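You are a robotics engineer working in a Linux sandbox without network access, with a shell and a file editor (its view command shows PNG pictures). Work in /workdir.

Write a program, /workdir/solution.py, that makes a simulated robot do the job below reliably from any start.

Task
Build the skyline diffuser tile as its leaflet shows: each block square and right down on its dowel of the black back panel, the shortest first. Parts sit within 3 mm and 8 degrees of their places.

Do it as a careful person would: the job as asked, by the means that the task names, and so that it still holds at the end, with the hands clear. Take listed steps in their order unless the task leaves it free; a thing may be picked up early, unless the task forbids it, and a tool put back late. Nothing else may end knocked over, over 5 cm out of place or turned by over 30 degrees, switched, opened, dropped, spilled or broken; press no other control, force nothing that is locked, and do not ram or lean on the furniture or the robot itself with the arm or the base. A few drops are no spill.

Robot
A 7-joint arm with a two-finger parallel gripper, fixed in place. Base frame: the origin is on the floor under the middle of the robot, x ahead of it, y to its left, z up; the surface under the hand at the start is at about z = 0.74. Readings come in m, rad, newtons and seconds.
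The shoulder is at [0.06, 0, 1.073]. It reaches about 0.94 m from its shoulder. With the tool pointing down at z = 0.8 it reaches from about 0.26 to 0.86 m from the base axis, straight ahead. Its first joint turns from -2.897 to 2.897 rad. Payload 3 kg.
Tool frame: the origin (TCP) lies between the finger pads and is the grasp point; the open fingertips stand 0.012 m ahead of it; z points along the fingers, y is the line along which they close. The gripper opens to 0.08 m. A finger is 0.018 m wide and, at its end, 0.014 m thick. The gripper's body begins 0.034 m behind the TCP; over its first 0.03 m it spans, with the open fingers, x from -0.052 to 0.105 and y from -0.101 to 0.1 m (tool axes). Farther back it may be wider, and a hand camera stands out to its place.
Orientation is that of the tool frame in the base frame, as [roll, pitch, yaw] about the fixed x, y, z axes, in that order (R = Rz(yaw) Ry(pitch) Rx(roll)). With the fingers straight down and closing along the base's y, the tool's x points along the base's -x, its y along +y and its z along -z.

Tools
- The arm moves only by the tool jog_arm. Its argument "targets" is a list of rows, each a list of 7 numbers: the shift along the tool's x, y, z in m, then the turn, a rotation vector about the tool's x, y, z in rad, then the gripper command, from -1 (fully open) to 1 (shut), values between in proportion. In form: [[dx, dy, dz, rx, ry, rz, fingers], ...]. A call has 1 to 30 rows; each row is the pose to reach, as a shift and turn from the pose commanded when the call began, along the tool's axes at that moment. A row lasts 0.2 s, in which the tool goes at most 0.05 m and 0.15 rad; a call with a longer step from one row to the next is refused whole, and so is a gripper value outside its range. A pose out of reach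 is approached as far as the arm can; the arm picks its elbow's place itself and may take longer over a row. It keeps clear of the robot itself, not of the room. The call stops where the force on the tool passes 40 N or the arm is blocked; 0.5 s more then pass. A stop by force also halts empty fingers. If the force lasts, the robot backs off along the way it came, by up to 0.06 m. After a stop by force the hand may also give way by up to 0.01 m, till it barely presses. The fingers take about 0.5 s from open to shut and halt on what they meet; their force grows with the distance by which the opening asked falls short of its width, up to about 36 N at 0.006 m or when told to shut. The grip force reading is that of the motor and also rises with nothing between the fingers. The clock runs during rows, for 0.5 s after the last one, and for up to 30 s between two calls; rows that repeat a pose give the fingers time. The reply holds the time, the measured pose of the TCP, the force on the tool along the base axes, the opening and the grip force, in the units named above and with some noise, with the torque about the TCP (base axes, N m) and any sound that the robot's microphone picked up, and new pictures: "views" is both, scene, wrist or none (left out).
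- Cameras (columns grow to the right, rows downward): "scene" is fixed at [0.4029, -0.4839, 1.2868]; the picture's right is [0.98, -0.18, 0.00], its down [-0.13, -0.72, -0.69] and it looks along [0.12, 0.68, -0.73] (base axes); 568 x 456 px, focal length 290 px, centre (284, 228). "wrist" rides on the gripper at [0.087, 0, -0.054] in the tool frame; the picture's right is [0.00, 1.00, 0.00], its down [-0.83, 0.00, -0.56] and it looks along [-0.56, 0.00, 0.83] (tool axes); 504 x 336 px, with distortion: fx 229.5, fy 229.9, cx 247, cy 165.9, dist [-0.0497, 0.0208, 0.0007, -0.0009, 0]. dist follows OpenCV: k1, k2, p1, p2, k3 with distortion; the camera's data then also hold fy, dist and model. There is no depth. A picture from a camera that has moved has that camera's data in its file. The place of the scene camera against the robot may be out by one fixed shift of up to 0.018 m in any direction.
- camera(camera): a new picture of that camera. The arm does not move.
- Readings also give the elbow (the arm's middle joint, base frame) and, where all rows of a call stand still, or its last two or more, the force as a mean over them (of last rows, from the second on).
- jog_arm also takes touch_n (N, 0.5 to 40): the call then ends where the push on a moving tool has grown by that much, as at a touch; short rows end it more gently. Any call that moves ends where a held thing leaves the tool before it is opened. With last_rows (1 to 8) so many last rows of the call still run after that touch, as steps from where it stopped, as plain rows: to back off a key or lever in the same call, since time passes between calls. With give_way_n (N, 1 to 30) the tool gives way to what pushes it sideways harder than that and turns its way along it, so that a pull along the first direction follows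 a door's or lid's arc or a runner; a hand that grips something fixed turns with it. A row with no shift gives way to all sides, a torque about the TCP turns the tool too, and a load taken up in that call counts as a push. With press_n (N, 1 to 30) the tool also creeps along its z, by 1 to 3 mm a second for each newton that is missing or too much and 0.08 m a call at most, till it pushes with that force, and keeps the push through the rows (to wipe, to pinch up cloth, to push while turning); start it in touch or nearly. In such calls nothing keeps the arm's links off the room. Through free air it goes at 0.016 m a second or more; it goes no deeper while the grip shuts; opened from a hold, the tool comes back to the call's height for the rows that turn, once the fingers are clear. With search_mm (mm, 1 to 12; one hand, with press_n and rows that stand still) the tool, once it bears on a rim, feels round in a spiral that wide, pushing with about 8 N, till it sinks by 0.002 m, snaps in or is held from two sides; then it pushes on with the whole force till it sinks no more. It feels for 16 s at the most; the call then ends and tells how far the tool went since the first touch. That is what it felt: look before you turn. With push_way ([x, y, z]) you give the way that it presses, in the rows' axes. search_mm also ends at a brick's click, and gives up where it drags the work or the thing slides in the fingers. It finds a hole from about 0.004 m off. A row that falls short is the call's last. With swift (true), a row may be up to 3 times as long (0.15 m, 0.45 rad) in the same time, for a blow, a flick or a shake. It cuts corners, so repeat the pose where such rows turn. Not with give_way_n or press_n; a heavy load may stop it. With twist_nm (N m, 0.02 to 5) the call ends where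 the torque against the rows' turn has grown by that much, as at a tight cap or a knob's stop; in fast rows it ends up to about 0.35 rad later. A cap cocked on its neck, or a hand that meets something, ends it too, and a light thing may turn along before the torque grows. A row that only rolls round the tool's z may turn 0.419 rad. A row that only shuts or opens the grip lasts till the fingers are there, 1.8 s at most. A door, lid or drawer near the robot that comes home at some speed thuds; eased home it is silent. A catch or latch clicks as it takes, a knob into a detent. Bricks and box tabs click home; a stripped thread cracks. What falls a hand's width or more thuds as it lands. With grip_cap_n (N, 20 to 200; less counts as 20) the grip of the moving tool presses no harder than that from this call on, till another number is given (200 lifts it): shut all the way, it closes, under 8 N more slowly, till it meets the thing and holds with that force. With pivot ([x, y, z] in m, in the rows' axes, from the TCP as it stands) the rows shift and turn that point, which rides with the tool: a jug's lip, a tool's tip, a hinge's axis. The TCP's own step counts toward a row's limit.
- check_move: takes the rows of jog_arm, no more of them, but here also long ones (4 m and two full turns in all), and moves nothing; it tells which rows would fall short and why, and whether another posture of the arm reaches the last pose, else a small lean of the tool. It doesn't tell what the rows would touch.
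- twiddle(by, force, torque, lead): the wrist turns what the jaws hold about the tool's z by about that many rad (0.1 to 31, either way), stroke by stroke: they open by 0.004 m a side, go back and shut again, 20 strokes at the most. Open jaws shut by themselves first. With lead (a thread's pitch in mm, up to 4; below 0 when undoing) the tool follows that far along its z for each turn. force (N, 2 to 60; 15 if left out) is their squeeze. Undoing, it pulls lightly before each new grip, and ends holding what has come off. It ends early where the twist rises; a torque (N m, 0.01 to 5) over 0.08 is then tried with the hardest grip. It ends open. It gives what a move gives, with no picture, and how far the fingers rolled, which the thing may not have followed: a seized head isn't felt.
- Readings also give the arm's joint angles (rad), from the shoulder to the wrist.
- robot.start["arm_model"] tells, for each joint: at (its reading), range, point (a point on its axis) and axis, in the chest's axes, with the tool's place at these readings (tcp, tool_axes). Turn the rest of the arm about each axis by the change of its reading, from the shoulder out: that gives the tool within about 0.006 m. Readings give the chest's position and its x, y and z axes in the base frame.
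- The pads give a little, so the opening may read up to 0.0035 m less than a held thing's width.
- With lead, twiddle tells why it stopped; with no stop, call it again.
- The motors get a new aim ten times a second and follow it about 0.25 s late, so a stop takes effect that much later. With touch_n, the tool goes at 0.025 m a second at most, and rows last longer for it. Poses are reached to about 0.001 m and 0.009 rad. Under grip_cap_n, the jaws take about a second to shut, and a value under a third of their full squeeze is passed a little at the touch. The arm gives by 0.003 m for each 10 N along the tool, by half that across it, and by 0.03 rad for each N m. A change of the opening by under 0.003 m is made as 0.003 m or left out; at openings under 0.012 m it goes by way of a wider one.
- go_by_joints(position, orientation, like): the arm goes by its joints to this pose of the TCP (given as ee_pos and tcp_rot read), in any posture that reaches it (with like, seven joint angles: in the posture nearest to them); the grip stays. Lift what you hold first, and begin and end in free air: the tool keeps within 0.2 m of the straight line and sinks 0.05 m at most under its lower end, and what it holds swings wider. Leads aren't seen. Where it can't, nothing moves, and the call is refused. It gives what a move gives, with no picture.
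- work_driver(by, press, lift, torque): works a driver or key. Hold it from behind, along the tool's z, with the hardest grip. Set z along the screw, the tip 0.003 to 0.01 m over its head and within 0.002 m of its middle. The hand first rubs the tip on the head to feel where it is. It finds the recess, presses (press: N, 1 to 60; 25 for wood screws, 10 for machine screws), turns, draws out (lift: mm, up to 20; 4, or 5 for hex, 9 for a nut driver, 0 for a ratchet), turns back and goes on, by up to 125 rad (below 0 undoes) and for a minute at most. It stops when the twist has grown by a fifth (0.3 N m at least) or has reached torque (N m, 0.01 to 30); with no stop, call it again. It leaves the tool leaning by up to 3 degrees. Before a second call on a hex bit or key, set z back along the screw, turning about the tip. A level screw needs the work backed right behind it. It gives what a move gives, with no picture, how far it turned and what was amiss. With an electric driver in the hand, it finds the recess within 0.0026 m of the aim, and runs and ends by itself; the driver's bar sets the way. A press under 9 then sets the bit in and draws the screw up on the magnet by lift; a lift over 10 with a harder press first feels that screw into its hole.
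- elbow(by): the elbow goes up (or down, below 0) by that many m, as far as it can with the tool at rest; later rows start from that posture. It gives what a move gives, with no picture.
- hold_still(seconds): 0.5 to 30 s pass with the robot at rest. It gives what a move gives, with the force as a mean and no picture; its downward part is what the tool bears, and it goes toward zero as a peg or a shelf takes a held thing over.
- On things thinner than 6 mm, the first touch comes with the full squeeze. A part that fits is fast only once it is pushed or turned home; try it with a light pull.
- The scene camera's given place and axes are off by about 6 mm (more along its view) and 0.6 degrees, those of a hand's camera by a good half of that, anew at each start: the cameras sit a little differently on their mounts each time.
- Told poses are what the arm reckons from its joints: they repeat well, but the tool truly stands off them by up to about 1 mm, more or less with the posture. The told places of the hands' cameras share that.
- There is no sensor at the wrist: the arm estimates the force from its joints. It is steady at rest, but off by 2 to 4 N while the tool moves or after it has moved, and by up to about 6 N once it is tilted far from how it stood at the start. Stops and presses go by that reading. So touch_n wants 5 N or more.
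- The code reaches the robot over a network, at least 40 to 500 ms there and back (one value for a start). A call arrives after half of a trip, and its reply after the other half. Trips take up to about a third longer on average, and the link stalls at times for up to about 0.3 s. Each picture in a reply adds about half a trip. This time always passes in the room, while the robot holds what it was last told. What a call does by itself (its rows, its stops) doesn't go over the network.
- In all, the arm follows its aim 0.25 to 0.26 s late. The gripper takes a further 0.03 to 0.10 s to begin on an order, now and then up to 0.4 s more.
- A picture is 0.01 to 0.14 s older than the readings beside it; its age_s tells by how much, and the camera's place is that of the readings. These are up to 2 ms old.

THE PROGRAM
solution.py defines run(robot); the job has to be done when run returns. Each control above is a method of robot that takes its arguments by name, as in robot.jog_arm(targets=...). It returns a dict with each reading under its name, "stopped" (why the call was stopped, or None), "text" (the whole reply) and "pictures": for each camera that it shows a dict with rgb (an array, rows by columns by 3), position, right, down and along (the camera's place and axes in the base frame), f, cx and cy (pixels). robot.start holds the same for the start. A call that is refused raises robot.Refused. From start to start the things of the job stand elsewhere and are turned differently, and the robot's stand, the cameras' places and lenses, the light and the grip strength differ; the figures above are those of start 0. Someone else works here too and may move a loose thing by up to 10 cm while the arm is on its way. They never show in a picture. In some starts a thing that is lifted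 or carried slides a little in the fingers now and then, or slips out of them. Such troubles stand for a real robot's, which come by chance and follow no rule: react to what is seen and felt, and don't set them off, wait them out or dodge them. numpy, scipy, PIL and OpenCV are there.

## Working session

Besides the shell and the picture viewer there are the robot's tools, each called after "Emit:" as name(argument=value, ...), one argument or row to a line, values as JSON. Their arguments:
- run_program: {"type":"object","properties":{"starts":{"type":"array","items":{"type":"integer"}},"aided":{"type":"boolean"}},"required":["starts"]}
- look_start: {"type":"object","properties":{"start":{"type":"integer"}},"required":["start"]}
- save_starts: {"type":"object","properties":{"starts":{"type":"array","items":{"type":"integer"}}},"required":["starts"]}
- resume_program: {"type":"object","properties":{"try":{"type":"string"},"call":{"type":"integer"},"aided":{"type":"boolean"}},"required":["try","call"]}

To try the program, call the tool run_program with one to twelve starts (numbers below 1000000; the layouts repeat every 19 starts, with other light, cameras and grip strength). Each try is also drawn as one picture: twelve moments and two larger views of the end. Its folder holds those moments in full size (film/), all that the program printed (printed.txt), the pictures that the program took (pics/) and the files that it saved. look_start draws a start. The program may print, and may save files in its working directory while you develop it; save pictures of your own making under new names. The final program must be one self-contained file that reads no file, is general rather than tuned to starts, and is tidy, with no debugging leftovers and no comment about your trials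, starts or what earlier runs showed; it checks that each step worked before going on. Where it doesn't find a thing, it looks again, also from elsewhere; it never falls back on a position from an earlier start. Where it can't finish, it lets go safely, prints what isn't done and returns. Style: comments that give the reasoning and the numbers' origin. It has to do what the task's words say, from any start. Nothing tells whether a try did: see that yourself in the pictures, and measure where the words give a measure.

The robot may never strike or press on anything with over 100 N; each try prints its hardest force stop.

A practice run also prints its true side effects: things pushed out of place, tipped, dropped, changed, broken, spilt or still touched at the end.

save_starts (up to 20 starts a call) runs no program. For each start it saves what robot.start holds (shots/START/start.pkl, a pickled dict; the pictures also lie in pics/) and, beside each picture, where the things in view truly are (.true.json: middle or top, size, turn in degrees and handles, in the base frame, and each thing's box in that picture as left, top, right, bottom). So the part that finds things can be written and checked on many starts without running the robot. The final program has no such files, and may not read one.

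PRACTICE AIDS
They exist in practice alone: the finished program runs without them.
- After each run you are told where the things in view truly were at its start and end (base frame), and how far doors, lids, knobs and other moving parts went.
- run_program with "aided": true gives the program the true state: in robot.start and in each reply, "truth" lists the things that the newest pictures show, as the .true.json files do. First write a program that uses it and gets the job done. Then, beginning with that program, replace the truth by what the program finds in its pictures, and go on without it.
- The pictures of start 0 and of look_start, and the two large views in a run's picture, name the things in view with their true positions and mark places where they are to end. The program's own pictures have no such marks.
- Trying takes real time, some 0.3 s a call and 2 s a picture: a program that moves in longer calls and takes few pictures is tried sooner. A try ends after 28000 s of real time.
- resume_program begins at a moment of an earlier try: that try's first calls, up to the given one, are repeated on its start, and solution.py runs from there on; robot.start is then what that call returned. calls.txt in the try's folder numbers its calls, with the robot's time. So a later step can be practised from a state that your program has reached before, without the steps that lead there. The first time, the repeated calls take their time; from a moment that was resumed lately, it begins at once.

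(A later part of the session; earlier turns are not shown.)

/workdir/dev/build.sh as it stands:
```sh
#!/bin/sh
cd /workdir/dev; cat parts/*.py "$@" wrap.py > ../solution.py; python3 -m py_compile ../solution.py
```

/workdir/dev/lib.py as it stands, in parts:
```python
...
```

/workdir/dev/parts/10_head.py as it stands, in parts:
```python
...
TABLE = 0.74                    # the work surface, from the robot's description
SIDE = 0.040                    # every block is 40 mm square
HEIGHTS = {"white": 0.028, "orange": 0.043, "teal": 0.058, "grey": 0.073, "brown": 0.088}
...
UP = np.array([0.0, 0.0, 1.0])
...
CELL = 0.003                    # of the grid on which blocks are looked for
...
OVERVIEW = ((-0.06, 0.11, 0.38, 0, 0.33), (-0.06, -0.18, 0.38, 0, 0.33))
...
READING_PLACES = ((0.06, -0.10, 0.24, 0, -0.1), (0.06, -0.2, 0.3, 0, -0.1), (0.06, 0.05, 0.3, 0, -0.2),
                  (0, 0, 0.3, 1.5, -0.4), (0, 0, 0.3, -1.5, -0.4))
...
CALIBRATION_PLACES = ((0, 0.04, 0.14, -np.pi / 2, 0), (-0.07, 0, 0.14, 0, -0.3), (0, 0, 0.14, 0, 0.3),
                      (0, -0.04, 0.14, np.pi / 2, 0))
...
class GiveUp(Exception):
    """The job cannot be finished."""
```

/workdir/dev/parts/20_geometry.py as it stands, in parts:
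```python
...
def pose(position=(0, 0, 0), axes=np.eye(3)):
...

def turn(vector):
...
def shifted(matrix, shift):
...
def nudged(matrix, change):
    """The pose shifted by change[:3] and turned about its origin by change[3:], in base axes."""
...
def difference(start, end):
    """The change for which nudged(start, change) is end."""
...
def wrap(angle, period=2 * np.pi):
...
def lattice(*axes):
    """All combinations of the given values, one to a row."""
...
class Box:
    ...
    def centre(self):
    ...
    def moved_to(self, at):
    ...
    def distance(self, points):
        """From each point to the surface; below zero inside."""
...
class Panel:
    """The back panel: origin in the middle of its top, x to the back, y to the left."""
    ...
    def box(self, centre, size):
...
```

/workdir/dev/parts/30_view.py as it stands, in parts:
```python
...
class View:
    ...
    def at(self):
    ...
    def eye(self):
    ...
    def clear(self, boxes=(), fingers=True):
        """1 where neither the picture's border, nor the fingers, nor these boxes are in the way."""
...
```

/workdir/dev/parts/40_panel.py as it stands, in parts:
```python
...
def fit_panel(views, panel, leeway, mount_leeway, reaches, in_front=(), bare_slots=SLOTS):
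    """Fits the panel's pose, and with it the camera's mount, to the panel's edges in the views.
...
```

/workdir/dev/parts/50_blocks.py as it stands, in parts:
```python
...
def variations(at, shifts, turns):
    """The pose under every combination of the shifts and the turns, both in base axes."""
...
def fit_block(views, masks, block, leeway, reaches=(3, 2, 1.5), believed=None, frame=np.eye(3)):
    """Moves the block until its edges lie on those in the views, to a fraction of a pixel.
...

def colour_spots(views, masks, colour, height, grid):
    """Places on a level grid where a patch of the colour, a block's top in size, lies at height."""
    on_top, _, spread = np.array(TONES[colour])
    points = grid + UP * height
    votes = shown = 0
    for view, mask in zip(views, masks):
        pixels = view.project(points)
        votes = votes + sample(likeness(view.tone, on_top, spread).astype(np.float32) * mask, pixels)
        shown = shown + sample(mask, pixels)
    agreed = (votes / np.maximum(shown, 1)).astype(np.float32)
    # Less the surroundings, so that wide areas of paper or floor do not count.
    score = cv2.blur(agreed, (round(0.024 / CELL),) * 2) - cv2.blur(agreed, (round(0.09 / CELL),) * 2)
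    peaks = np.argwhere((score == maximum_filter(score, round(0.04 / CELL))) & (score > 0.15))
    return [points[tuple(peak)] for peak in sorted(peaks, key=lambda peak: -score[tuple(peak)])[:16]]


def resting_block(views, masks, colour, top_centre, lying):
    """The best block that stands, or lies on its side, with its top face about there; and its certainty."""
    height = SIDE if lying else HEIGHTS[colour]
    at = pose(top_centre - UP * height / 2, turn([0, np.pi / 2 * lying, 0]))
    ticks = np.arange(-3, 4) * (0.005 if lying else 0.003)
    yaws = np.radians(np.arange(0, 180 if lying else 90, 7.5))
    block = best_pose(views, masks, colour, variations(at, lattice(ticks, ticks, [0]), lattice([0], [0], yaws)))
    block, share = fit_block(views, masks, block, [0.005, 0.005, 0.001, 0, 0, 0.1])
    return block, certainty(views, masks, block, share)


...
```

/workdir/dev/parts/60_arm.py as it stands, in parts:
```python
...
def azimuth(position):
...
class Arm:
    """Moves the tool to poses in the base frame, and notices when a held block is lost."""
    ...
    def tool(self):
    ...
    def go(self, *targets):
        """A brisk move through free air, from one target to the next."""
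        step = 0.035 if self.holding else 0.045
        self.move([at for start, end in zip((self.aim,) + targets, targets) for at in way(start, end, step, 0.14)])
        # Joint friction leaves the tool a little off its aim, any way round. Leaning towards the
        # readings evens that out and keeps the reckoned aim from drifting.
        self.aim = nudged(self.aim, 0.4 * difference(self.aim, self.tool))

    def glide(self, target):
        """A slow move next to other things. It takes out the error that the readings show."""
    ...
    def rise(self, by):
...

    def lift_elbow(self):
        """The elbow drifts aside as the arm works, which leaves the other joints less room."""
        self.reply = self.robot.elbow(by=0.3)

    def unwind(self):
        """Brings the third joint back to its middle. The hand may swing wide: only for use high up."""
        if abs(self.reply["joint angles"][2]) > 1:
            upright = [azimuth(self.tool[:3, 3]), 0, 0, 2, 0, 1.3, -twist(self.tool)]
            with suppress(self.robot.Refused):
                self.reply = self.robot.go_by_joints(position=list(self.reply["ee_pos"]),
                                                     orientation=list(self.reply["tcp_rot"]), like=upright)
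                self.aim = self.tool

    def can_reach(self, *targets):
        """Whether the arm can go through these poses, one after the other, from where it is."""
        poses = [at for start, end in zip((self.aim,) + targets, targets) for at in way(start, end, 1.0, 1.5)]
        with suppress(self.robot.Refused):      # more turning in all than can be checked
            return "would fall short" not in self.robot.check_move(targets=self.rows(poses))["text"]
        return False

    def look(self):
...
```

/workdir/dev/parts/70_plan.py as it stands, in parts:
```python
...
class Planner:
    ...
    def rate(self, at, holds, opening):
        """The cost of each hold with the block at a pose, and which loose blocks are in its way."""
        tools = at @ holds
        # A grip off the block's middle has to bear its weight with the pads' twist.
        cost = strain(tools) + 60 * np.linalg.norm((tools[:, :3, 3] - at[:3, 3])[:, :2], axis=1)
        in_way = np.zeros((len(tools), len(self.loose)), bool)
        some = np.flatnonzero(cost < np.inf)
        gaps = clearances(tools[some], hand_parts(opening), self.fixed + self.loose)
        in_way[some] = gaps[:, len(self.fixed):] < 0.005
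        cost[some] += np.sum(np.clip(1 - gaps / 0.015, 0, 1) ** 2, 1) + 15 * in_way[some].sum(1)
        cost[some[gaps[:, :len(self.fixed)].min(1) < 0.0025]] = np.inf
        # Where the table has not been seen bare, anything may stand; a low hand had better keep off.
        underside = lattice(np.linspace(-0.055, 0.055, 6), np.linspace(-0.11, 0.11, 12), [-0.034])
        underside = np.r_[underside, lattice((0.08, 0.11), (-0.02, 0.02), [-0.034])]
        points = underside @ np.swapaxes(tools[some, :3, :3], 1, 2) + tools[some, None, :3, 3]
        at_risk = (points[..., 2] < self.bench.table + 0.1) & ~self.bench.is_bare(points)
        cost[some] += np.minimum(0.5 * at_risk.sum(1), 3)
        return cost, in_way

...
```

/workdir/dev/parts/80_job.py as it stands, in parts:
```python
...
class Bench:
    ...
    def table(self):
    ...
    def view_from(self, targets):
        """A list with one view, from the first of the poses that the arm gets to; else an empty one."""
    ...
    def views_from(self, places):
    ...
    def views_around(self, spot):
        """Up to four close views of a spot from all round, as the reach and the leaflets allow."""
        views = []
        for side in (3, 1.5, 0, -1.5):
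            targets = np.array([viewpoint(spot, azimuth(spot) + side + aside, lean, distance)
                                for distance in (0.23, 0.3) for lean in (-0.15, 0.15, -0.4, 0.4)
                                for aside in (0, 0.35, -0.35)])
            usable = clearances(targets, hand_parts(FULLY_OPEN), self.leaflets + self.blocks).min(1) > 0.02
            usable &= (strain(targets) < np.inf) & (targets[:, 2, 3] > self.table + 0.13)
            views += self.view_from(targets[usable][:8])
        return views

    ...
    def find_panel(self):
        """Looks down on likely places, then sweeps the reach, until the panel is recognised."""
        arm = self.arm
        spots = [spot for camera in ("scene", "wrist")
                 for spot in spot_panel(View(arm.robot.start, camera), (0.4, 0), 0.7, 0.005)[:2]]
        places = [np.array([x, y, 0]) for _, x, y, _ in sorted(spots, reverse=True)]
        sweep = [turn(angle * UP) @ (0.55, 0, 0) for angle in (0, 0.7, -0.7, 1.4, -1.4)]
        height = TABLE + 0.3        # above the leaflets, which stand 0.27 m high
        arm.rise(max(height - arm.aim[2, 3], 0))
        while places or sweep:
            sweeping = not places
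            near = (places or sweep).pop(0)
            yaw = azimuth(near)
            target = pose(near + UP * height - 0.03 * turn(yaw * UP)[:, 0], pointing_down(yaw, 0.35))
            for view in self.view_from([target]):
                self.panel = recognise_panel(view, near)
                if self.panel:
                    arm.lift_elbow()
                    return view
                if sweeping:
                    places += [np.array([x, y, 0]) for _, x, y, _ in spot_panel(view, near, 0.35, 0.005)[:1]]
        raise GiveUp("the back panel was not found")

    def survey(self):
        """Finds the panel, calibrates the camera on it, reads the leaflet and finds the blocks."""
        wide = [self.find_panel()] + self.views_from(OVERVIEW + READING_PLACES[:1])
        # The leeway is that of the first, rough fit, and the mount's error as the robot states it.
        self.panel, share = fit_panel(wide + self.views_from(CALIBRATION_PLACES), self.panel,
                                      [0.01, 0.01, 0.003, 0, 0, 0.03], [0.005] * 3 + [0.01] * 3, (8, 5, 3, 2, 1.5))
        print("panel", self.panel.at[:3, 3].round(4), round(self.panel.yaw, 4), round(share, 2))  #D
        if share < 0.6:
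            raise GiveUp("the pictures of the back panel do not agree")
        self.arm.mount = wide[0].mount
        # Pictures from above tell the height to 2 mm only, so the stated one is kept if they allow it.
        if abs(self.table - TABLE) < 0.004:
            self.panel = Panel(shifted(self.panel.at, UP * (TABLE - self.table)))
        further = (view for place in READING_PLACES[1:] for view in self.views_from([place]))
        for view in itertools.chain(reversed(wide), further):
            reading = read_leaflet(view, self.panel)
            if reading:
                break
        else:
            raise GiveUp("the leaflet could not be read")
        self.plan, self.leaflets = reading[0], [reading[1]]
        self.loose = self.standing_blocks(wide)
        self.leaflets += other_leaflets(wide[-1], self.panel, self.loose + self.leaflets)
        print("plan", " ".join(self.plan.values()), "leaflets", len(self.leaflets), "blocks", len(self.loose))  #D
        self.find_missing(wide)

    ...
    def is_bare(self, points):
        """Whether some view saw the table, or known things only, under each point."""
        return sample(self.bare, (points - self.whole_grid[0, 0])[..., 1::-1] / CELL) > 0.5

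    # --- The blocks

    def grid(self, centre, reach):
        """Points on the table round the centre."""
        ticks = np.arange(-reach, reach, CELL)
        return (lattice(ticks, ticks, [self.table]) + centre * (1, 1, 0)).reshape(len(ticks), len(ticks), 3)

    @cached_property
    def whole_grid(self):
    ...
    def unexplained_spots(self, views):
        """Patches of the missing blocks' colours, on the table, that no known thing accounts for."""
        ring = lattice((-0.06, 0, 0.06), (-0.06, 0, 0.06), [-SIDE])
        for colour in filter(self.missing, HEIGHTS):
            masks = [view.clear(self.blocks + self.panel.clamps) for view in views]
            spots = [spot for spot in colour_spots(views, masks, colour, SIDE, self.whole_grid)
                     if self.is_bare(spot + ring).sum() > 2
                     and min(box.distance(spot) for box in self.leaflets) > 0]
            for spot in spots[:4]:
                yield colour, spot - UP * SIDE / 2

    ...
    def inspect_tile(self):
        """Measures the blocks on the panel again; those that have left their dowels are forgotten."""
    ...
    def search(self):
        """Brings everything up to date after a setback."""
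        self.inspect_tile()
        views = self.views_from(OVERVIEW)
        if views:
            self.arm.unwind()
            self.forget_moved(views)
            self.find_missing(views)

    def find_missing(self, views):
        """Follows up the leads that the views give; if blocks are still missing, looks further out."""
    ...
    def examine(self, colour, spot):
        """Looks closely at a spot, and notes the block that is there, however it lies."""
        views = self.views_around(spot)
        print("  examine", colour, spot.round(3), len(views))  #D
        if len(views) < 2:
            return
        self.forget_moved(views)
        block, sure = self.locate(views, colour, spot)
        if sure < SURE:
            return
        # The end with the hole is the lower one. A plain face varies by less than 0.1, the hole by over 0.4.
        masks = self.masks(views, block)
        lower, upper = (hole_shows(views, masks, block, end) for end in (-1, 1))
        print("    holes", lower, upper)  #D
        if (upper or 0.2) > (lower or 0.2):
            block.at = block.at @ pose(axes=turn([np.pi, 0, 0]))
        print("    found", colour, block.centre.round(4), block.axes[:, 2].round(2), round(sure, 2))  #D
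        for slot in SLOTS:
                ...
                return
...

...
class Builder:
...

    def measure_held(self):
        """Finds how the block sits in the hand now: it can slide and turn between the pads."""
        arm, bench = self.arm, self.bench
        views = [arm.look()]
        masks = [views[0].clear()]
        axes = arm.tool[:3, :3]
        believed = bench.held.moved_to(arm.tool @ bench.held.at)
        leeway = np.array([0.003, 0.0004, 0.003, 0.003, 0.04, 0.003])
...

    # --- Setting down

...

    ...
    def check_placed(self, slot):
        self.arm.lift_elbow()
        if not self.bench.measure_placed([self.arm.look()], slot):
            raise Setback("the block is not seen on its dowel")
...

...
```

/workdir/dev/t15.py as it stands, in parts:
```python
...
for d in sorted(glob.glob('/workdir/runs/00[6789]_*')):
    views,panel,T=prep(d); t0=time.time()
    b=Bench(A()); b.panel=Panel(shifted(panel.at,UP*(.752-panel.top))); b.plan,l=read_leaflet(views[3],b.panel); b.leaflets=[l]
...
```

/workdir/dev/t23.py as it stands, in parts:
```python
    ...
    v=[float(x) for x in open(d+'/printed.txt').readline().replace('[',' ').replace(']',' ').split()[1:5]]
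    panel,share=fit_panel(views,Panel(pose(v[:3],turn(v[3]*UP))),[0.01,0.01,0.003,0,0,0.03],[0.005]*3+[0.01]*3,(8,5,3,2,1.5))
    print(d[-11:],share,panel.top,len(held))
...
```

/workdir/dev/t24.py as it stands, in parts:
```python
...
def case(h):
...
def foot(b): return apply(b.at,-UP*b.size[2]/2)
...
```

```bash
cd /workdir/dev; python3 - <<'EOF'
p='parts/80_job.py'; s=open(p).read()
def rep(a,b):
    global s
    assert s.count(a)==1,(s.count(a),a)
    s=s.replace(a,b)
def cut(a,b,new):
    global s
    i=s.index(a); j=s.index(b,i); s=s[:i]+new+s[j:]
cut("        wide = [self.find_panel()]","        further = (view","""        wide = [self.find_panel()] + self.views_from(OVERVIEW + READING_PLACES[:1])
        self.calibrate(wide + self.views_from(CALIBRATION_PLACES))
""")
rep('''    def survey(self):''','''    def calibrate(self, views):
        """Settles the panel's pose and the hand camera's mount."""
        mount_leeway = [0.005] * 3 + [0.01] * 3     # a little over the error that the robot states
        self.panel, share = fit_panel(views, self.panel, [0.01, 0.01, 0.003, 0, 0, 0.03], mount_leeway,
                                      (8, 5, 3, 2, 1.5))
        print("panel", self.panel.at[:3, 3].round(4), round(self.panel.yaw, 4), round(share, 2))  #D
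        if share < 0.6:
            raise GiveUp("the pictures of the back panel do not agree")
        # Pictures from above tell the height to 2 mm only, so the stated one is kept if they allow it.
        if abs(self.table - TABLE) < 0.004:
            level = Panel(shifted(self.panel.at, UP * (TABLE - self.table)))
            self.panel, _ = fit_panel(views, level, [0.01, 0.01, 0, 0, 0, 0.03], mount_leeway, (4, 2, 1.5))
        self.arm.mount = views[0].mount

    def survey(self):''')
cut("    def measure_held(self):","    # --- Setting down",'''    def measure_held(self):
        """Finds how the block sits in the hand now."""
        arm, bench = self.arm, self.bench
        fitted = fit_held(arm.look(), bench.held.moved_to(arm.tool @ bench.held.at))
        bench.held = fitted.moved_to(np.linalg.inv(arm.tool) @ fitted.at)

''')
open(p,'w').write(s)
p='parts/50_blocks.py'; s=open(p).read()
rep("[0.005, 0.005, 0.001, 0, 0, 0.1]","[0.005, 0.005, 0, 0, 0, 0.1]")
rep("def colour_spots(",'''def fit_held(view, believed):
    """The block in the hand. It can slide and turn between the pads, but not across them."""
    views, masks, axes = [view], [view.clear()], view.tool[:3, :3]
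    leeway = np.array([0.003, 0.0004, 0.003, 0.003, 0.04, 0.003])
    fitted, share = fit_block(views, masks, believed, leeway, (6, 4, 2, 1.5), frame=axes)
    print("  held", (difference(believed.at, fitted.at) @ np.kron(np.eye(2), axes) * 1000).round(1), "share %.2f" % share)  #D
    if share < 0.85:
        # The fit reaches about 3 mm; so it is started from all over the range of a slide.
        ticks = np.arange(-3, 4) * 0.004
        starts = variations(believed.at, lattice(ticks, [0], ticks + 0.004) @ axes.T,
                            np.outer(np.arange(-2, 3) * 0.15, axes[:, 1]))
        fits = [fit_block(views, masks, believed.moved_to(at), leeway, (8, 4, 2, 1.5), frame=axes) for at in starts]
        # Of fits that are about as good, the nearest is the likeliest.
        fitted, share = max(fits + [(fitted, share)],
                            key=lambda fit: fit[1] - 8 * np.linalg.norm(fit[0].corners - believed.corners, axis=1).mean())
        print("  slid?", (difference(believed.at, fitted.at) @ np.kron(np.eye(2), axes) * 1000).round(1).tolist(), "share %.2f" % share)  #D
    change = difference(believed.at, fitted.at)
    if abs(change[2]) < 0.002 and np.linalg.norm(change[3:]) < 0.035:
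        # It has neither sunk nor turned. Then the grip tells its height and its tilt better than the picture.
        fitted = believed.moved_to(pose(fitted.centre, believed.axes))
        fitted, _ = fit_block(views, masks, fitted, leeway * (1, 1, 1, 0, 0, 0), (4, 2, 1.5), believed.at, axes)
        fitted.at[2, 3] = believed.centre[2]
    return fitted if share > 0.45 else believed


def colour_spots(''')
open(p,'w').write(s)
s=open('t23.py').read()
s=s.replace("Panel(pose(v[:3],turn(v[3]*UP))),[0.01,0.01,0.003,0,0,0.03]","Panel(pose((*v[:2],.752),turn(v[3]*UP))),[0.01,0.01,0,0,0,0.03]")
open('t23.py','w').write(s)
EOF
cat > t27.py <<'EOF'
from t24 import *
import lib
lib.print=lambda *a: None
rng=np.random.default_rng(int(sys.argv[1])); E=[]; t0=time.time()
for h in H:
    v,b=case(h); ref=fit_held(v,b); A=v.tool[:3,:3]
    big=rng.random()<.5; k=1 if big else .4
    sl=np.r_[A@np.array([rng.normal(0,.003),0,-rng.uniform(0,.012)])*k,0,0,0]; rot=rng.normal(0,.12)*k
    piv=v.tool[:3,3]; R=turn(A[:,1]*rot)
    prior=b.moved_to(pose(piv+R@(b.centre-piv)+sl[:3],R@b.axes))
    f=fit_held(v,prior)
    e=np.r_[(foot(f)-foot(b))@b.axes*1000,difference(b.at,f.at)[3:]@b.axes[:,1]*1000]; e0=(foot(ref)-foot(b))@b.axes*1000; E.append(np.r_[e,e0])
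    if abs(e[:3]-e0).max()>1.5 or abs(e[3])>45 or abs(e0).max()>3: sys.stdout.write('%s %d %s slide %s %.0f err %s ref %s\n'%(h[0],h[1],b.colour,sl[:3]@A*1000,rot*1000,e,e0))
sys.stdout.write('%d %s %s %.0fs\n'%(len(E),np.mean(E,0),np.std(E,0),time.time()-t0))
EOF
export OMP_NUM_THREADS=1 OPENBLAS_NUM_THREADS=1; python3 t23.py >/dev/null; (python3 t27.py 1 > /tmp/o1 &); python3 t27.py 0; sleep 20; cat /tmp/o1
```

```text
012_start20 44 white slide [-1.5 -0.  -3.9] 2 err [  1.1  -0.2  -1.3 -52.7] ref [ 1.7  0.  -1.7]
012_start20 661 orange slide [ 0.1  0.  -4.8] -44 err [  2.1   1.4   1.5 -25.6] ref [2.  1.4 0. ]
012_start20 905 brown slide [ 0.8  0.  -1.6] 19 err [ 1.5 -0.4  1.5 19. ] ref [ 1.8 -0.4  0. ]
017_start22 147 white slide [-0.8  0.  -2.4] 158 err [ 0.  -0.5  0.8 79.2] ref [ 1.8 -0.6  0. ]
017_start22 327 teal slide [-3.3  0.  -8.5] 76 err [ 2.8  0.1 -0.4 11.1] ref [ 3.1  0.1 -0. ]
017_start22 351 teal slide [  3.9   0.  -11.1] 203 err [  3.8   0.3  -0.5 -22.7] ref [ 3.2  0.3 -0. ]
017_start22 375 teal slide [  4.7  -0.  -11.8] -88 err [  4.3   0.5  -0.  -33.5] ref [ 3.3  0.5 -0. ]
017_start22 486 teal slide [  3.1   0.  -10.7] -70 err [ 2.1  0.3 -1.8 20.7] ref [ 2.3  0.4 -0. ]
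55 [ 1.1 -0.2 -0.3  5.7  1.3 -0.2 -0. ] [ 1.1  0.6  0.6 17.9  1.   0.6  0.2] 46s
012_start20 44 white slide [ 0.4 -0.  -3.6] 26 err [  1.2  -0.1  -1.4 -54.1] ref [ 1.7  0.  -1.7]
017_start22 327 teal slide [ 2. -0. -2.] -0 err [ 3.1  0.1  1.6 -0.1] ref [ 3.1  0.1 -0. ]
017_start22 351 teal slide [ 1.4  0.  -2.1] 31 err [  3.8   0.3  -0.5 -22.4] ref [ 3.2  0.3 -0. ]
017_start22 375 teal slide [-0.8 -0.  -5.1] -270 err [  4.3   0.5  -0.  -33.5] ref [ 3.3  0.5 -0. ]
017_start22 486 teal slide [ 0.   0.  -3.5] 16 err [ 2.1  0.3 -1.8 20.5] ref [ 2.3  0.4 -0. ]
017_start23 698 orange slide [ 4.4 -0.  -1.6] -6 err [ 1.7 -1.4  1.6 -6.5] ref [ 1.6 -1.4  0. ]
017_start23 775 teal slide [-1.1  0.  -1.9] 78 err [-1.3 -0.3  2.1 78.1] ref [ 0.3 -0.4  0. ]
017_start23 830 grey slide [-0.3  0.  -1.5] 11 err [-0.5 -0.9  1.5 11.1] ref [-0.3 -0.9 -0. ]
55 [ 1.1 -0.2 -0.2  5.2  1.3 -0.2 -0. ] [ 1.2  0.6  0.7 18.6  1.   0.6  0.2] 33s
```

```bash
cd /workdir/dev; python3 - <<'EOF'
def rep(a,b):
    global s
    assert s.count(a)==1,(s.count(a),a)
    s=s.replace(a,b)
def cut(a,b,new):
    global s
    i=s.index(a); j=s.index(b,i); s=s[:i]+new+s[j:]
p='parts/60_arm.py'; s=open(p).read()
rep('''        self.aim = nudged(self.aim, 0.4 * difference(self.aim, self.tool))
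''','''        self.aim = nudged(self.aim, 0.4 * difference(self.aim, self.tool))
        self.lift_elbow()
''')
cut("    def lift_elbow(self):","    def can_reach(",'''    def lift_elbow(self):
        """The elbow drifts aside as the arm works, and the third joint winds up with it."""
        if abs(self.reply["joint angles"][2]) > 0.4:
            self.reply = self.robot.elbow(by=0.3)

    def unwind(self):
        """Brings an arm that has wound itself up back to its plain posture, high over the table."""
        if max(abs(self.reply["joint angles"][joint]) for joint in (2, 4)) < 1.3:
            return
        with suppress(Setback):     # the hand may swing wide on this way, so it rises first if it can
            self.rise(max(TABLE + 0.35 - self.aim[2, 3], 0))
        yaw = azimuth(self.tool[:3, 3])
        with suppress(self.robot.Refused):
            self.reply = self.robot.go_by_joints(position=(turn(yaw * UP) @ (0.45, 0, TABLE + 0.4)).tolist(),
                                                 orientation=[np.pi, 0, float(wrap(yaw + np.pi))],
                                                 like=[float(yaw), 0, 0, 2, 0, 1.3, 0])
            self.aim = self.tool
        print("  unwound", np.round(self.reply["joint angles"], 1))  #D

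''')
open(p,'w').write(s)
p='parts/70_plan.py'; s=open(p).read()
cut("        # Where the table has not been seen bare","        return cost, in_way",'''        cost[some] += np.minimum(40 * self.bench.overhang(tools[some]), 3)
''')
open(p,'w').write(s)
p='parts/80_job.py'; s=open(p).read()
rep('''[..., 1::-1] / CELL) > 0.5

''','''[..., 1::-1] / CELL) > 0.5

    def overhang(self, tools):
        """For each pose, the share of the hand and wrist that is over places where anything may stand."""
        points = np.r_[lattice(np.linspace(-0.055, 0.055, 6), np.linspace(-0.11, 0.11, 12), [-0.034]),
                       lattice((0.08, 0.11), (-0.02, 0.02), [-0.034]),
                       lattice((-0.05, 0.05), (-0.05, 0.05), (-0.15, -0.25))]
        return 1 - self.is_bare(points @ np.swapaxes(tools[:, :3, :3], 1, 2) + tools[:, None, :3, 3]).mean(1)

''')
rep('''            views += self.view_from(targets[usable][:8])''','''            views += self.view_from(targets[usable & (self.overhang(targets) < 0.3)][:8])''')
rep('''                    arm.lift_elbow()
''','')
rep('''        self.arm.lift_elbow()
        if not self.bench''','''        if not self.bench''')
rep('''        self.inspect_tile()
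        views = self.views_from(OVERVIEW)
        if views:
            self.arm.unwind()
''','''        self.arm.unwind()
        self.inspect_tile()
        views = self.views_from(OVERVIEW)
        if views:
''')
rep("A plain face varies by less than 0.1, the hole by over 0.4.","A plain face varies by under 0.07, a hole by over 0.15.")
rep("if (upper or 0.2) > (lower or 0.2):","if (upper or 0.11) > (lower or 0.11):")
cut("        ring = lattice((-0.06, 0, 0.06)","            for spot in spots[:4]:",'''        # A spot is on the table if there is table on two opposite sides of it.
        sides = 0.06 * turn(np.outer(np.arange(8) * np.pi / 8, UP))[:, 0]
        for colour in filter(self.missing, HEIGHTS):
            masks = [view.clear(self.blocks + self.panel.clamps) for view in views]
            spots = [spot for spot in colour_spots(views, masks, colour, SIDE, self.whole_grid)
                     if np.any(self.is_bare(spot + sides) & self.is_bare(spot - sides))
                     and min(box.distance(spot) for box in self.leaflets) > 0]
''')
open(p,'w').write(s)
EOF
cat > unw.py <<'EOF'

def run(robot):
    arm = Arm(robot)
    print(arm.tool.round(2), arm.reply["joint angles"])
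    arm.unwind()
    print(arm.tool.round(2), arm.reply["text"][:300])
EOF
./build.sh unw.py; export OMP_NUM_THREADS=1 OPENBLAS_NUM_THREADS=1; sed -i 's/views,panel,T=prep(d)/views,panel,T=prep(d)/' t15.py; cat t7.py | head -24
```

```text
from lib import *
import time
def prep(d):
    L=load_run(d); views=[]; last=None; T={}
    for name,kw,r in L:
        if name=='jog_arm': last=r
        if name=='camera': views.append(View({**last,**r}))
        for t in r.get('truth',[]): T[(t['name'],tuple(t['centre']))]=t
    views=views[:8]
    b=spot_panel(views[0],(0.45,0.2),0.5,0.005)[0]
    panel=recognise_panel(views[0],b[1:3])
    panel,share=fit_panel(views, panel, [0.01, 0.01, 0.003, 0, 0, 0.03], [0.005] * 3 + [0.01] * 3, (8, 5, 3, 2, 1.5))
    return views,panel,list(T.values())
if __name__=='__main__':
  ext=[]
  for d in sorted(glob.glob('/workdir/runs/00[67]_*')):
    views,panel,T=prep(d); t0=time.time()
    V=views[:3]; M=[v.clear() for v in V]; cell=0.003
    xs,ys=np.arange(-.36,.30,cell),np.arange(-.52,.40,cell)
    grid=apply(panel.at,lattice(xs,ys,[-PANEL[2]])).reshape(len(xs),len(ys),3)
    good=[];bad=[];errs=[]
    for c in HEIGHTS:
        tt=[t for t in T if t['name'].startswith(c+' diff')]
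        ext+=[apply(np.linalg.inv(panel.at),t['centre'])[:2] for t in tt]
```

Emit:
resume_program(
  try="runs/017_start31",
  call=190,
  aided=true,
)

```text
start 31: the program ran to its end; ended at 303 s after 3 calls; force stops 0; side effects: none; picture: runs/018_start31/film.png
truly, at the start (base frame, m): white diffuser block middle [0.582, 0.291, 0.754], turned 153.0 degrees; white diffuser block middle [0.415, 0.07, 0.754], turned -95.0 degrees; orange diffuser block middle [0.549, -0.189, 0.762], turned 178.0 degrees; orange diffuser block middle [0.434, 0.151, 0.762], turned -118.0 degrees; teal diffuser block middle [0.671, 0.243, 0.769], turned -75.0 degrees; teal diffuser block middle [0.339, -0.083, 0.769], turned -147.0 degrees; grey diffuser block middle [0.545, -0.314, 0.777], turned -40.0 degrees; grey diffuser block middle [0.32, 0.191, 0.777], turned -57.0 degrees; brown diffuser block middle [0.692, -0.123, 0.784], turned 14.0 degrees; brown diffuser block middle [0.506, 0.217, 0.784], turned 43.0 degrees; snake plant middle [0.44, 0.49, 0.8], turned 180.0 degrees
truly, at the end (base frame, m): white diffuser block middle [0.582, 0.291, 0.754], turned 153.0 degrees; white diffuser block middle [0.519, 0.117, 0.766], turned -90.0 degrees; orange diffuser block middle [0.549, -0.189, 0.762], turned 178.0 degrees; orange diffuser block middle [0.391, 0.157, 0.762], turned -135.0 degrees; teal diffuser block middle [0.44, 0.234, 0.769], turned -103.0 degrees; teal diffuser block middle [0.339, -0.083, 0.769], turned -147.0 degrees; grey diffuser block middle [0.545, -0.314, 0.777], turned -40.0 degrees; grey diffuser block middle [0.32, 0.191, 0.777], turned -57.0 degrees; brown diffuser block middle [0.692, -0.123, 0.784],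 turned 14.0 degrees; brown diffuser block middle [0.386, -0.238, 0.784], turned -128.0 degrees; red scrap tray middle [0.38, -0.405, 0.752], turned -90.0 degrees
```

```bash
cd /workdir; d=$(ls -d runs/* | tail -1); grep -v '^$' $d/printed.txt; cat $d/calls.txt | tail -5 | cut -c1-200
```

```text
[[-0.94  0.3   0.15  0.31]
 [ 0.3   0.95 -0.04 -0.22]
 [-0.16  0.   -0.99  0.92]
 [ 0.    0.    0.    1.  ]] [-2.539, -0.192, 1.597, 2.505, -2.59, -0.569, 2.058]
  unwound [-0.8 -0.5 -0.   2.4 -0.   1.2 -0.1]
[[-0.74  0.67 -0.    0.33]
 [ 0.67  0.74  0.   -0.3 ]
 [ 0.   -0.   -1.    1.14]
 [ 0.    0.    0.    1.  ]] time: 302.7
ee_pos: [0.3342, -0.3018, 1.1404]
tcp_rot: [-3.14, -0.002, 2.409]
ft_force: [0.1, 0.3, -0.3]
moment: [-0.05, 0.03, 0.03]
width: 0.08
grasp_force: 0.1
joint angles: [-0.808, -0.471, -0.021, 2.368, -0.012, 1.246, -0.091]
elbow: [0.0101, 0.0503, 1.392]
chest position: [0.0001, 0.0, 1.0729]
189 295.9 s jog_arm
190 296.0 s camera
191 297.0 s jog_arm
192 298.2 s jog_arm
193 302.7 s go_by_joints
```

```bash
cd /workdir/dev; ./build.sh; wc -l parts/*.py wrap.py; cat build.sh; cat parts/10_head.py parts/20_geometry.py parts/30_view.py
```

```text
   89 parts/10_head.py
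  139 parts/20_geometry.py
  169 parts/30_view.py
  120 parts/40_panel.py
   90 parts/45_leaflet.py
  188 parts/50_blocks.py
  132 parts/60_arm.py
  144 parts/70_plan.py
  722 parts/80_job.py
   29 wrap.py
 1822 total
#!/bin/sh
cd /workdir/dev; cat parts/*.py "$@" wrap.py > ../solution.py; python3 -m py_compile ../solution.py
"""Builds the skyline diffuser tile.

The program finds the back panel, calibrates the hand camera on it and reads the colour plan
from the leaflet. Then it takes the blocks, shortest first. Each is looked at before the grip,
measured in the hand over its dowel, lowered by feel past its neighbours, pressed down and
checked in a picture. A block that has been moved or dropped is searched for again, and stood
up if it has fallen over.

Lengths are in m, angles in rad, forces in N. Poses are 4 x 4 matrices in the base frame.
"""
import itertools
from contextlib import suppress
from dataclasses import dataclass
from functools import cached_property

import cv2
import numpy as np
from scipy.ndimage import gaussian_filter1d, maximum_filter
from scipy.optimize import linear_sum_assignment
from scipy.spatial.transform import Rotation

# --- The kit: sizes of the parts, measured once. Where they stand is found in every run. ---
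TABLE = 0.74                    # the work surface, from the robot's description
SIDE = 0.040                    # every block is 40 mm square
HEIGHTS = {"white": 0.028, "orange": 0.043, "teal": 0.058, "grey": 0.073, "brown": 0.088}
PANEL = np.array([0.101, 0.224, 0.012])     # front to back, left to right, thickness
LABEL = np.array([0.008, 0.060])            # the yellow FRONT label, at the front edge
CLAMP = np.array([0.026, 0.028, 0.026])     # holds each end of the panel; bolt head included
PITCH = 0.041                   # between dowels, which leaves 1 mm between blocks
DOWEL = np.array([0.008, 0.008, 0.014])
SLOTS = list(itertools.product(range(2), range(5)))     # (row from the front, column from the left)
LEAFLET = np.array([0.10, 0.42, 0.297])     # an A3 sheet, and the depth of the stand behind it
LEAFLET_LEAN = 0.45
DRAWING_SCALE = 0.335           # the drawing FROM ABOVE, against the real panel
DRAWING_HEIGHT = 0.063          # of its middle over the table
DRAWING_ASIDE = 0.151           # from its middle to the sheet's

# Colours as (brightness, red over green, blue over green), all logarithms and all relative to
# the wooden table in the same picture, which cancels the light and the camera's colour cast.
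# Per colour: a face that looks up, a face that looks sideways, and the spread about them.
TONES = {
    "white": ((0.35, -0.15, 0.28), (-0.40, -0.02, 0.12), (0.35, 0.07, 0.10)),
    "orange": ((-0.30, 0.45, -0.35), (-1.00, 0.58, -0.65), (0.45, 0.15, 0.35)),
    "teal": ((-0.43, -0.85, 0.35), (-1.00, -0.75, 0.24), (0.50, 0.28, 0.20)),
    "grey": ((-0.22, -0.18, 0.37), (-0.75, -0.09, 0.26), (0.30, 0.07, 0.10)),
    "brown": ((-0.74, 0.13, 0.12), (-1.20, 0.19, -0.03), (0.32, 0.08, 0.15)),
}
# The same for the printed colours, relative to the paper round them.
PRINTED = {"white": (-0.26, 0.01, -0.05), "orange": (-0.89, 0.63, -0.49), "teal": (-1.06, -0.57, 0.03),
           "grey": (-0.83, -0.01, 0.04), "brown": (-1.24, 0.24, -0.14)}
PRINT_SPREAD = np.array([0.15, 0.12, 0.15])

# --- The robot, from its description. ---
SHOULDER = np.array([0.06, 0.0, 1.073])
FULLY_OPEN = 0.08
OPENINGS = (0.068, 0.052)       # to take a block: 14 or 6 mm to spare on each side
RELEASE = 0.047                 # to let go of it between its neighbours
FINGERTIP = 0.012               # ahead of the TCP
CAMERA = np.array([0.087, 0.0, -0.054])     # in the tool frame
CAMERA_SLANT = 0.595            # between the camera's view and the fingers
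UP = np.array([0.0, 0.0, 1.0])

# --- How the work is done. ---
TOUCH = 10                      # the force reading is off by up to 6 N while the arm moves
SEATED = 0.0018                 # how far above the panel a block may measure; the task allows 3 mm
SQUARE = 0.045                  # how far it may be turned; by then a corner fills the 1 mm gap
SURE = 0.3                      # the least certainty for a block; a perfect match would give 1
CELL = 0.003                    # of the grid on which blocks are looked for
APPROACH = 0.09                 # above a grip: there the fingers clear the tallest block

# Places for the hand as (x, y, z, yaw, lean) in the panel's frame.
OVERVIEW = ((-0.06, 0.11, 0.38, 0, 0.33), (-0.06, -0.18, 0.38, 0, 0.33))
OUTSKIRTS = ((-0.2, 0.05, 0.38, 0, 0.45), (-0.2, -0.3, 0.38, 0, 0.45), (0, -0.35, 0.38, 0, 0.1),
             (0, 0.1, 0.38, 0, 0.1))
READING_PLACES = ((0.06, -0.10, 0.24, 0, -0.1), (0.06, -0.2, 0.3, 0, -0.1), (0.06, 0.05, 0.3, 0, -0.2),
                  (0, 0, 0.3, 1.5, -0.4), (0, 0, 0.3, -1.5, -0.4))
TILE_PLACES = ((-0.06, 0.05, 0.21, 0, 0.3), (-0.09, -0.05, 0.21, 0, 0.15))
CALIBRATION_PLACES = ((0, 0.04, 0.14, -np.pi / 2, 0), (-0.07, 0, 0.14, 0, -0.3), (0, 0, 0.14, 0, 0.3),
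                      (0, -0.04, 0.14, np.pi / 2, 0))


class Setback(Exception):
    """A step did not work out; the block is looked for again and taken afresh."""


class GiveUp(Exception):
    """The job cannot be finished."""


# ------------------------------------------------------------------------------ geometry

def pose(position=(0, 0, 0), axes=np.eye(3)):
    matrix = np.eye(4)
    matrix[:3, :3], matrix[:3, 3] = axes, position
    return matrix


def turn(vector):
    return Rotation.from_rotvec(vector).as_matrix()


def turn_vector(axes):
    return Rotation.from_matrix(axes).as_rotvec()


def apply(matrix, points):
    return np.asarray(points) @ matrix[:3, :3].T + matrix[:3, 3]


def shifted(matrix, shift):
    return pose(matrix[:3, 3] + shift, matrix[:3, :3])


def nudged(matrix, change):
    """The pose shifted by change[:3] and turned about its origin by change[3:], in base axes."""
    return pose(matrix[:3, 3] + change[:3], turn(change[3:6]) @ matrix[:3, :3])


def difference(start, end):
    """The change for which nudged(start, change) is end."""
    return np.r_[end[:3, 3] - start[:3, 3], turn_vector(end[:3, :3] @ start[:3, :3].T)]


def unit(vectors):
    return vectors / (np.linalg.norm(vectors, axis=-1, keepdims=True) + 1e-12)


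def wrap(angle, period=2 * np.pi):
    return (angle + period / 2) % period - period / 2


def heading(vector):
    return np.arctan2(vector[..., 1], vector[..., 0])


def lattice(*axes):
    """All combinations of the given values, one to a row."""
    return np.stack(np.meshgrid(*axes, indexing="ij"), -1).reshape(-1, len(axes))


def pointing_down(yaw, lean=0.0):
    """Tool axes: fingers down, the camera looking towards yaw, tipped further down by lean."""
    return turn(yaw * UP) @ turn([0, np.pi + lean, 0])


QUARTER_TURNS = [pose(axes=turn(k * np.pi / 2 * UP)) for k in range(4)]


class Box:
    """A cuboid with its pose at its middle. A block's z axis runs from its hole to its top."""

    def __init__(self, at, size, colour=None):
        self.at, self.size, self.colour = at, np.asarray(size, float), colour

    @property
    def centre(self):
        return self.at[:3, 3]

    @property
    def axes(self):
        return self.at[:3, :3]

    @property
    def corners(self):
        return apply(self.at, lattice(*[(-0.5, 0.5)] * 3) * self.size)

    @property
    def top(self):
        return self.corners[:, 2].max()

    @property
    def tilt(self):
        return np.arccos(np.clip(self.axes[2, 2], -1, 1))

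    def moved_to(self, at):
        return Box(at, self.size, self.colour)

    def distance(self, points):
        """From each point to the surface; below zero inside."""
        excess = np.abs((points - self.centre) @ self.axes) - self.size / 2
        return np.linalg.norm(np.maximum(excess, 0), axis=-1) + np.minimum(excess.max(-1), 0)


def block_at(colour, at):
    return Box(at, (SIDE, SIDE, HEIGHTS[colour]), colour)


class Panel:
    """The back panel: origin in the middle of its top, x to the back, y to the left."""

    def __init__(self, at):
        self.at = at
        self.yaw = heading(at[:, 0])
        self.top = at[2, 3]

    def point(self, x, y, z=0.0):
        return apply(self.at, [x, y, z])

    def foot(self, slot):
        return self.point((slot[0] - 0.5) * PITCH, (2 - slot[1]) * PITCH)

    def box(self, centre, size):
        return Box(pose(centre, self.at[:3, :3]), size)

    @property
    def board(self):
        return self.box(self.point(0, 0, -PANEL[2] / 2), PANEL)

    @property
    def clamps(self):
        # A clamp stands on the table and overlaps the panel's end by 5 mm.
        y = PANEL[1] / 2 - 0.005 + CLAMP[1] / 2
        return [self.box(self.point(0, side * y, CLAMP[2] / 2 - PANEL[2]), CLAMP) for side in (-1, 1)]

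    def dowel(self, slot):
        return self.box(self.foot(slot) + UP * DOWEL[2] / 2, DOWEL)

    def seated(self, slot, colour):
        return block_at(colour, pose(self.foot(slot) + UP * HEIGHTS[colour] / 2, self.at[:3, :3]))


def finger_points(opening, side):
    """Points on a finger in the tool frame: 18 mm wide, 14 mm thick at its end, thicker above."""
    sections = ((FINGERTIP, 0.009, 0.014), (-0.008, 0.0095, 0.019), (-0.034, 0.0105, 0.027))
    return np.array([[x * half_width, side * (opening / 2 + y * thickness), z]
                     for z, half_width, thickness in sections for x in (-1, 0, 1) for y in (0, 0.5, 1)])


# ------------------------------------------------------------------------------ pictures

def tool_pose(reply):
    return pose(reply["ee_pos"], Rotation.from_euler("xyz", reply["tcp_rot"]).as_matrix())


def sample(image, pixels, outside=0.0):
    """The image's values at an array of (column, row) positions."""
    flat = np.clip(pixels, -9, 9999).reshape(-1, 2).astype(np.float32)
    count = len(flat)
    sheet = np.pad(flat, ((0, 256 - count % 256), (0, 0))).reshape(-1, 256, 2)
    values = cv2.remap(image, sheet, None, cv2.INTER_LINEAR, borderValue=(outside,) * 4)
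    return values.reshape(-1, *image.shape[2:])[:count].reshape(pixels.shape[:-1] + image.shape[2:])


def tones(rgb, reference):
    """Brightness and hue relative to a reference colour; the offset tames the grain in shadows."""
    red, green, blue = np.moveaxis(np.log((rgb + 4) / (reference + 4)), -1, 0)
    return np.stack([(red + green + blue) / 3, red - green, blue - green], -1).astype(np.float32)


def likeness(tone, mean, spread):
    """1 for the very colour, a half at two spreads from it, then falling fast."""
    return 1 / (1 + (np.sum(((tone - mean) / spread) ** 2, -1) / 4) ** 2)


class View:
    """A picture and its camera. The mount is the hand camera's correction, in its own axes."""

    def __init__(self, reply, camera="wrist", mount=np.eye(4)):
        picture = reply["pictures"][camera]
        self.rgb = picture["rgb"].astype(np.float32)
        self.focal = np.array([picture["f"], picture.get("fy", picture["f"])])
        self.middle = np.array([picture["cx"], picture["cy"]])
        self.lens = picture.get("dist", np.zeros(5))
        axes = np.array([picture["right"], picture["down"], picture["along"]]).T
        self.told = pose(picture["position"], Rotation.from_matrix(axes).as_matrix())
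        self.mount = mount
        self.tool = tool_pose(reply)
        self.fingers = [apply(self.tool, finger_points(reply["width"], side))
                        for side in (-1, 1) if camera == "wrist"]

    @property
    def at(self):
        return self.told @ self.mount

    @property
    def eye(self):
        return self.at[:3, 3]

    def project(self, points):
        """Pixels of points. Points behind or far beside the camera land outside the picture."""
        local = (points - self.eye) @ self.at[:3, :3]
        flat = local[..., :2] / np.maximum(local[..., 2:], 1e-4)
        flat = flat * np.minimum(1, 3 / (np.linalg.norm(flat, axis=-1, keepdims=True) + 1e-9))
        x, y = flat[..., 0], flat[..., 1]
        k1, k2, p1, p2, k3 = self.lens
        r2 = x * x + y * y
        gain = 1 + r2 * (k1 + r2 * (k2 + r2 * k3))
        bent = [x * gain + 2 * p1 * x * y + p2 * (r2 + 2 * x * x),
                y * gain + p1 * (r2 + 2 * y * y) + 2 * p2 * x * y]
        return np.stack(bent, -1) * self.focal + self.middle

    def on_level(self, pixels, height):
        """The points at the given height that are seen at these pixels."""
        flat = cv2.undistortPoints(((pixels - self.middle) / self.focal)[:, None], np.eye(3), np.array(self.lens))
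        rays = np.c_[flat[:, 0], np.ones(len(flat))] @ self.at[:3, :3].T
        return self.eye + rays * (height - self.eye[2]) / np.minimum(rays[:, 2:], -1e-3)

    def cover(self, bodies, margin):
        """1 where convex bodies, each given by points, cover the picture, widened by margin px."""
        mask = np.zeros(self.rgb.shape[:2], np.uint8)
        for points in bodies:
            if np.all((points - self.eye) @ self.at[:3, 2] > 0.01):
                cv2.fillConvexPoly(mask, cv2.convexHull(np.rint(self.project(points)).astype(np.int32)), 1)
        return cv2.dilate(mask, np.ones((2 * margin + 1,) * 2, np.uint8)).astype(np.float32)

    def clear(self, boxes=(), fingers=True):
        """1 where neither the picture's border, nor the fingers, nor these boxes are in the way."""
        mask = 1 - self.cover([box.corners for box in boxes] + self.fingers * fingers, 4)
        mask[:4] = mask[-4:] = mask[:, :4] = mask[:, -4:] = 0
        return mask

    @cached_property
    def tone(self):
        smooth = cv2.GaussianBlur(self.rgb, (0, 0), 0.9)
        red, green, blue = np.moveaxis(smooth + 1, -1, 0)
        # The table's light wood is the yellowest large area; orange things have too little green.
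        # Only its lit part is taken, so that the hand's shadow does not count.
        yellow = (green - blue) * (abs(green / red - 0.8) < 0.16)
        return tones(smooth, np.median(smooth[yellow >= 0.72 * np.percentile(yellow, 97.5)], axis=0))

    @cached_property
    def wood(self):
        """1 on the bare table, lit or shaded. Shade makes the wood a little redder."""
        light, red, blue = np.moveaxis(self.tone, -1, 0)
        shade = np.minimum(light, 0)
        return ((light > -1.1) & (abs(red + 0.06 * shade) < 0.11) & (abs(blue - 0.1 * shade) < 0.17)
                ).astype(np.float32)

    @cached_property
    def contrast(self):
        """Colours on a logarithmic scale, so that an edge is as strong in shade as in light."""
        return np.log(self.rgb + 20)

    @cached_property
    def slopes(self):
        """The structure tensor (xx, xy, yy) of the colours: edge strength for any direction."""
        smooth = cv2.GaussianBlur(self.contrast, (0, 0), 0.9)
        dx, dy = (cv2.Sobel(smooth, -1, *order, scale=1 / 8) for order in ((1, 0), (0, 1)))
        return np.stack([(dx * dx).mean(-1), (dx * dy).mean(-1), (dy * dy).mean(-1)], -1)

    def normals(self, points, tangents):
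        """Pixels of points on edges, and the direction across each edge in the picture."""
        pixels = self.project(points)
        along = unit(self.project(points + 1e-4 * tangents) - pixels)
        return pixels, along[..., ::-1] * (1, -1)

    def find_edges(self, points, tangents, reach, rise=None):
        """Looks up to reach px across each expected edge for the real one.

        rise, if given, holds per point a direction in space and the colour that grows that way.
        Returns the offsets in px, the edges' strengths, and how far, in px per m, each point's
        image moves across its edge when the point moves.
        """
        pixels, across = self.normals(points, tangents)
        lever = np.stack([np.sum((self.project(points + 1e-4 * axis) - pixels) * across, -1) / 1e-4
                          for axis in np.eye(3)], -1)
        if rise is not None:
            flip = np.sign(np.sum(lever * rise[0], -1, keepdims=True))
            across, lever = across * flip, lever * flip
        # Profiles in quarter pixels, 2 px longer at both ends for the filter, and 5 px wide.
        steps = np.arange(-reach - 2, reach + 2.1, 0.25)
        line = pixels[:, None] + steps[:, None] * across[:, None]
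        along = across[:, None, ::-1] * (1, -1)
        profile = np.mean([sample(self.rgb, line + k * along) for k in range(-2, 3)], axis=0)
        slope = 4 * gaussian_filter1d(profile, 3, axis=1, order=1)
        # The edge is placed on the plain values, where blur is even-handed, and rated as contrast.
        slope = np.linalg.norm(slope, axis=-1) / np.sqrt(3) if rise is None else np.sum(slope * rise[1][:, None], -1)
        rows = np.arange(len(points))
        peak = 8 + np.argmax(slope[:, 8:-8] * (1 - 0.3 * (steps[8:-8] / reach) ** 2), axis=1)
        for _ in range(2):
            peak += np.argmax([slope[rows, peak + k] for k in (-1, 0, 1)], axis=0) - 1
        before, at, after = (slope[rows, peak + k] for k in (-1, 0, 1))
        offset = steps[peak] + 0.25 * np.clip((before - after) / (2 * (before - 2 * at + after) - 1e-9), -1, 1)
        strength = at / (profile[rows, peak].mean(-1) + 20) * ((at >= before) & (at >= after))
        return offset, strength, lever


def robust_step(rows, offsets, weights, scale, pull, leeway):
    """The change of some parameters that best explains the edges' offsets.

    rows: px per unit of each parameter. Offsets beyond scale px count less and less (Cauchy).
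    pull: the change that leads back to what was believed before; leeway: how sure that was.
    """
    rows = rows * leeway
    step = np.zeros(len(leeway))
    for _ in range(8):
        weight = weights / (1 + ((offsets - rows @ step) / scale) ** 2) / scale ** 2
        step = np.linalg.solve(rows.T * weight @ rows + np.eye(len(leeway)),
                               rows.T * weight @ offsets + pull / leeway)
    return step * leeway


def rigid_rows(points, lever, origin):
    """How the edges move in the picture when their body shifts, or turns about origin."""
    return np.c_[lever, np.cross(points - origin, lever)]
```

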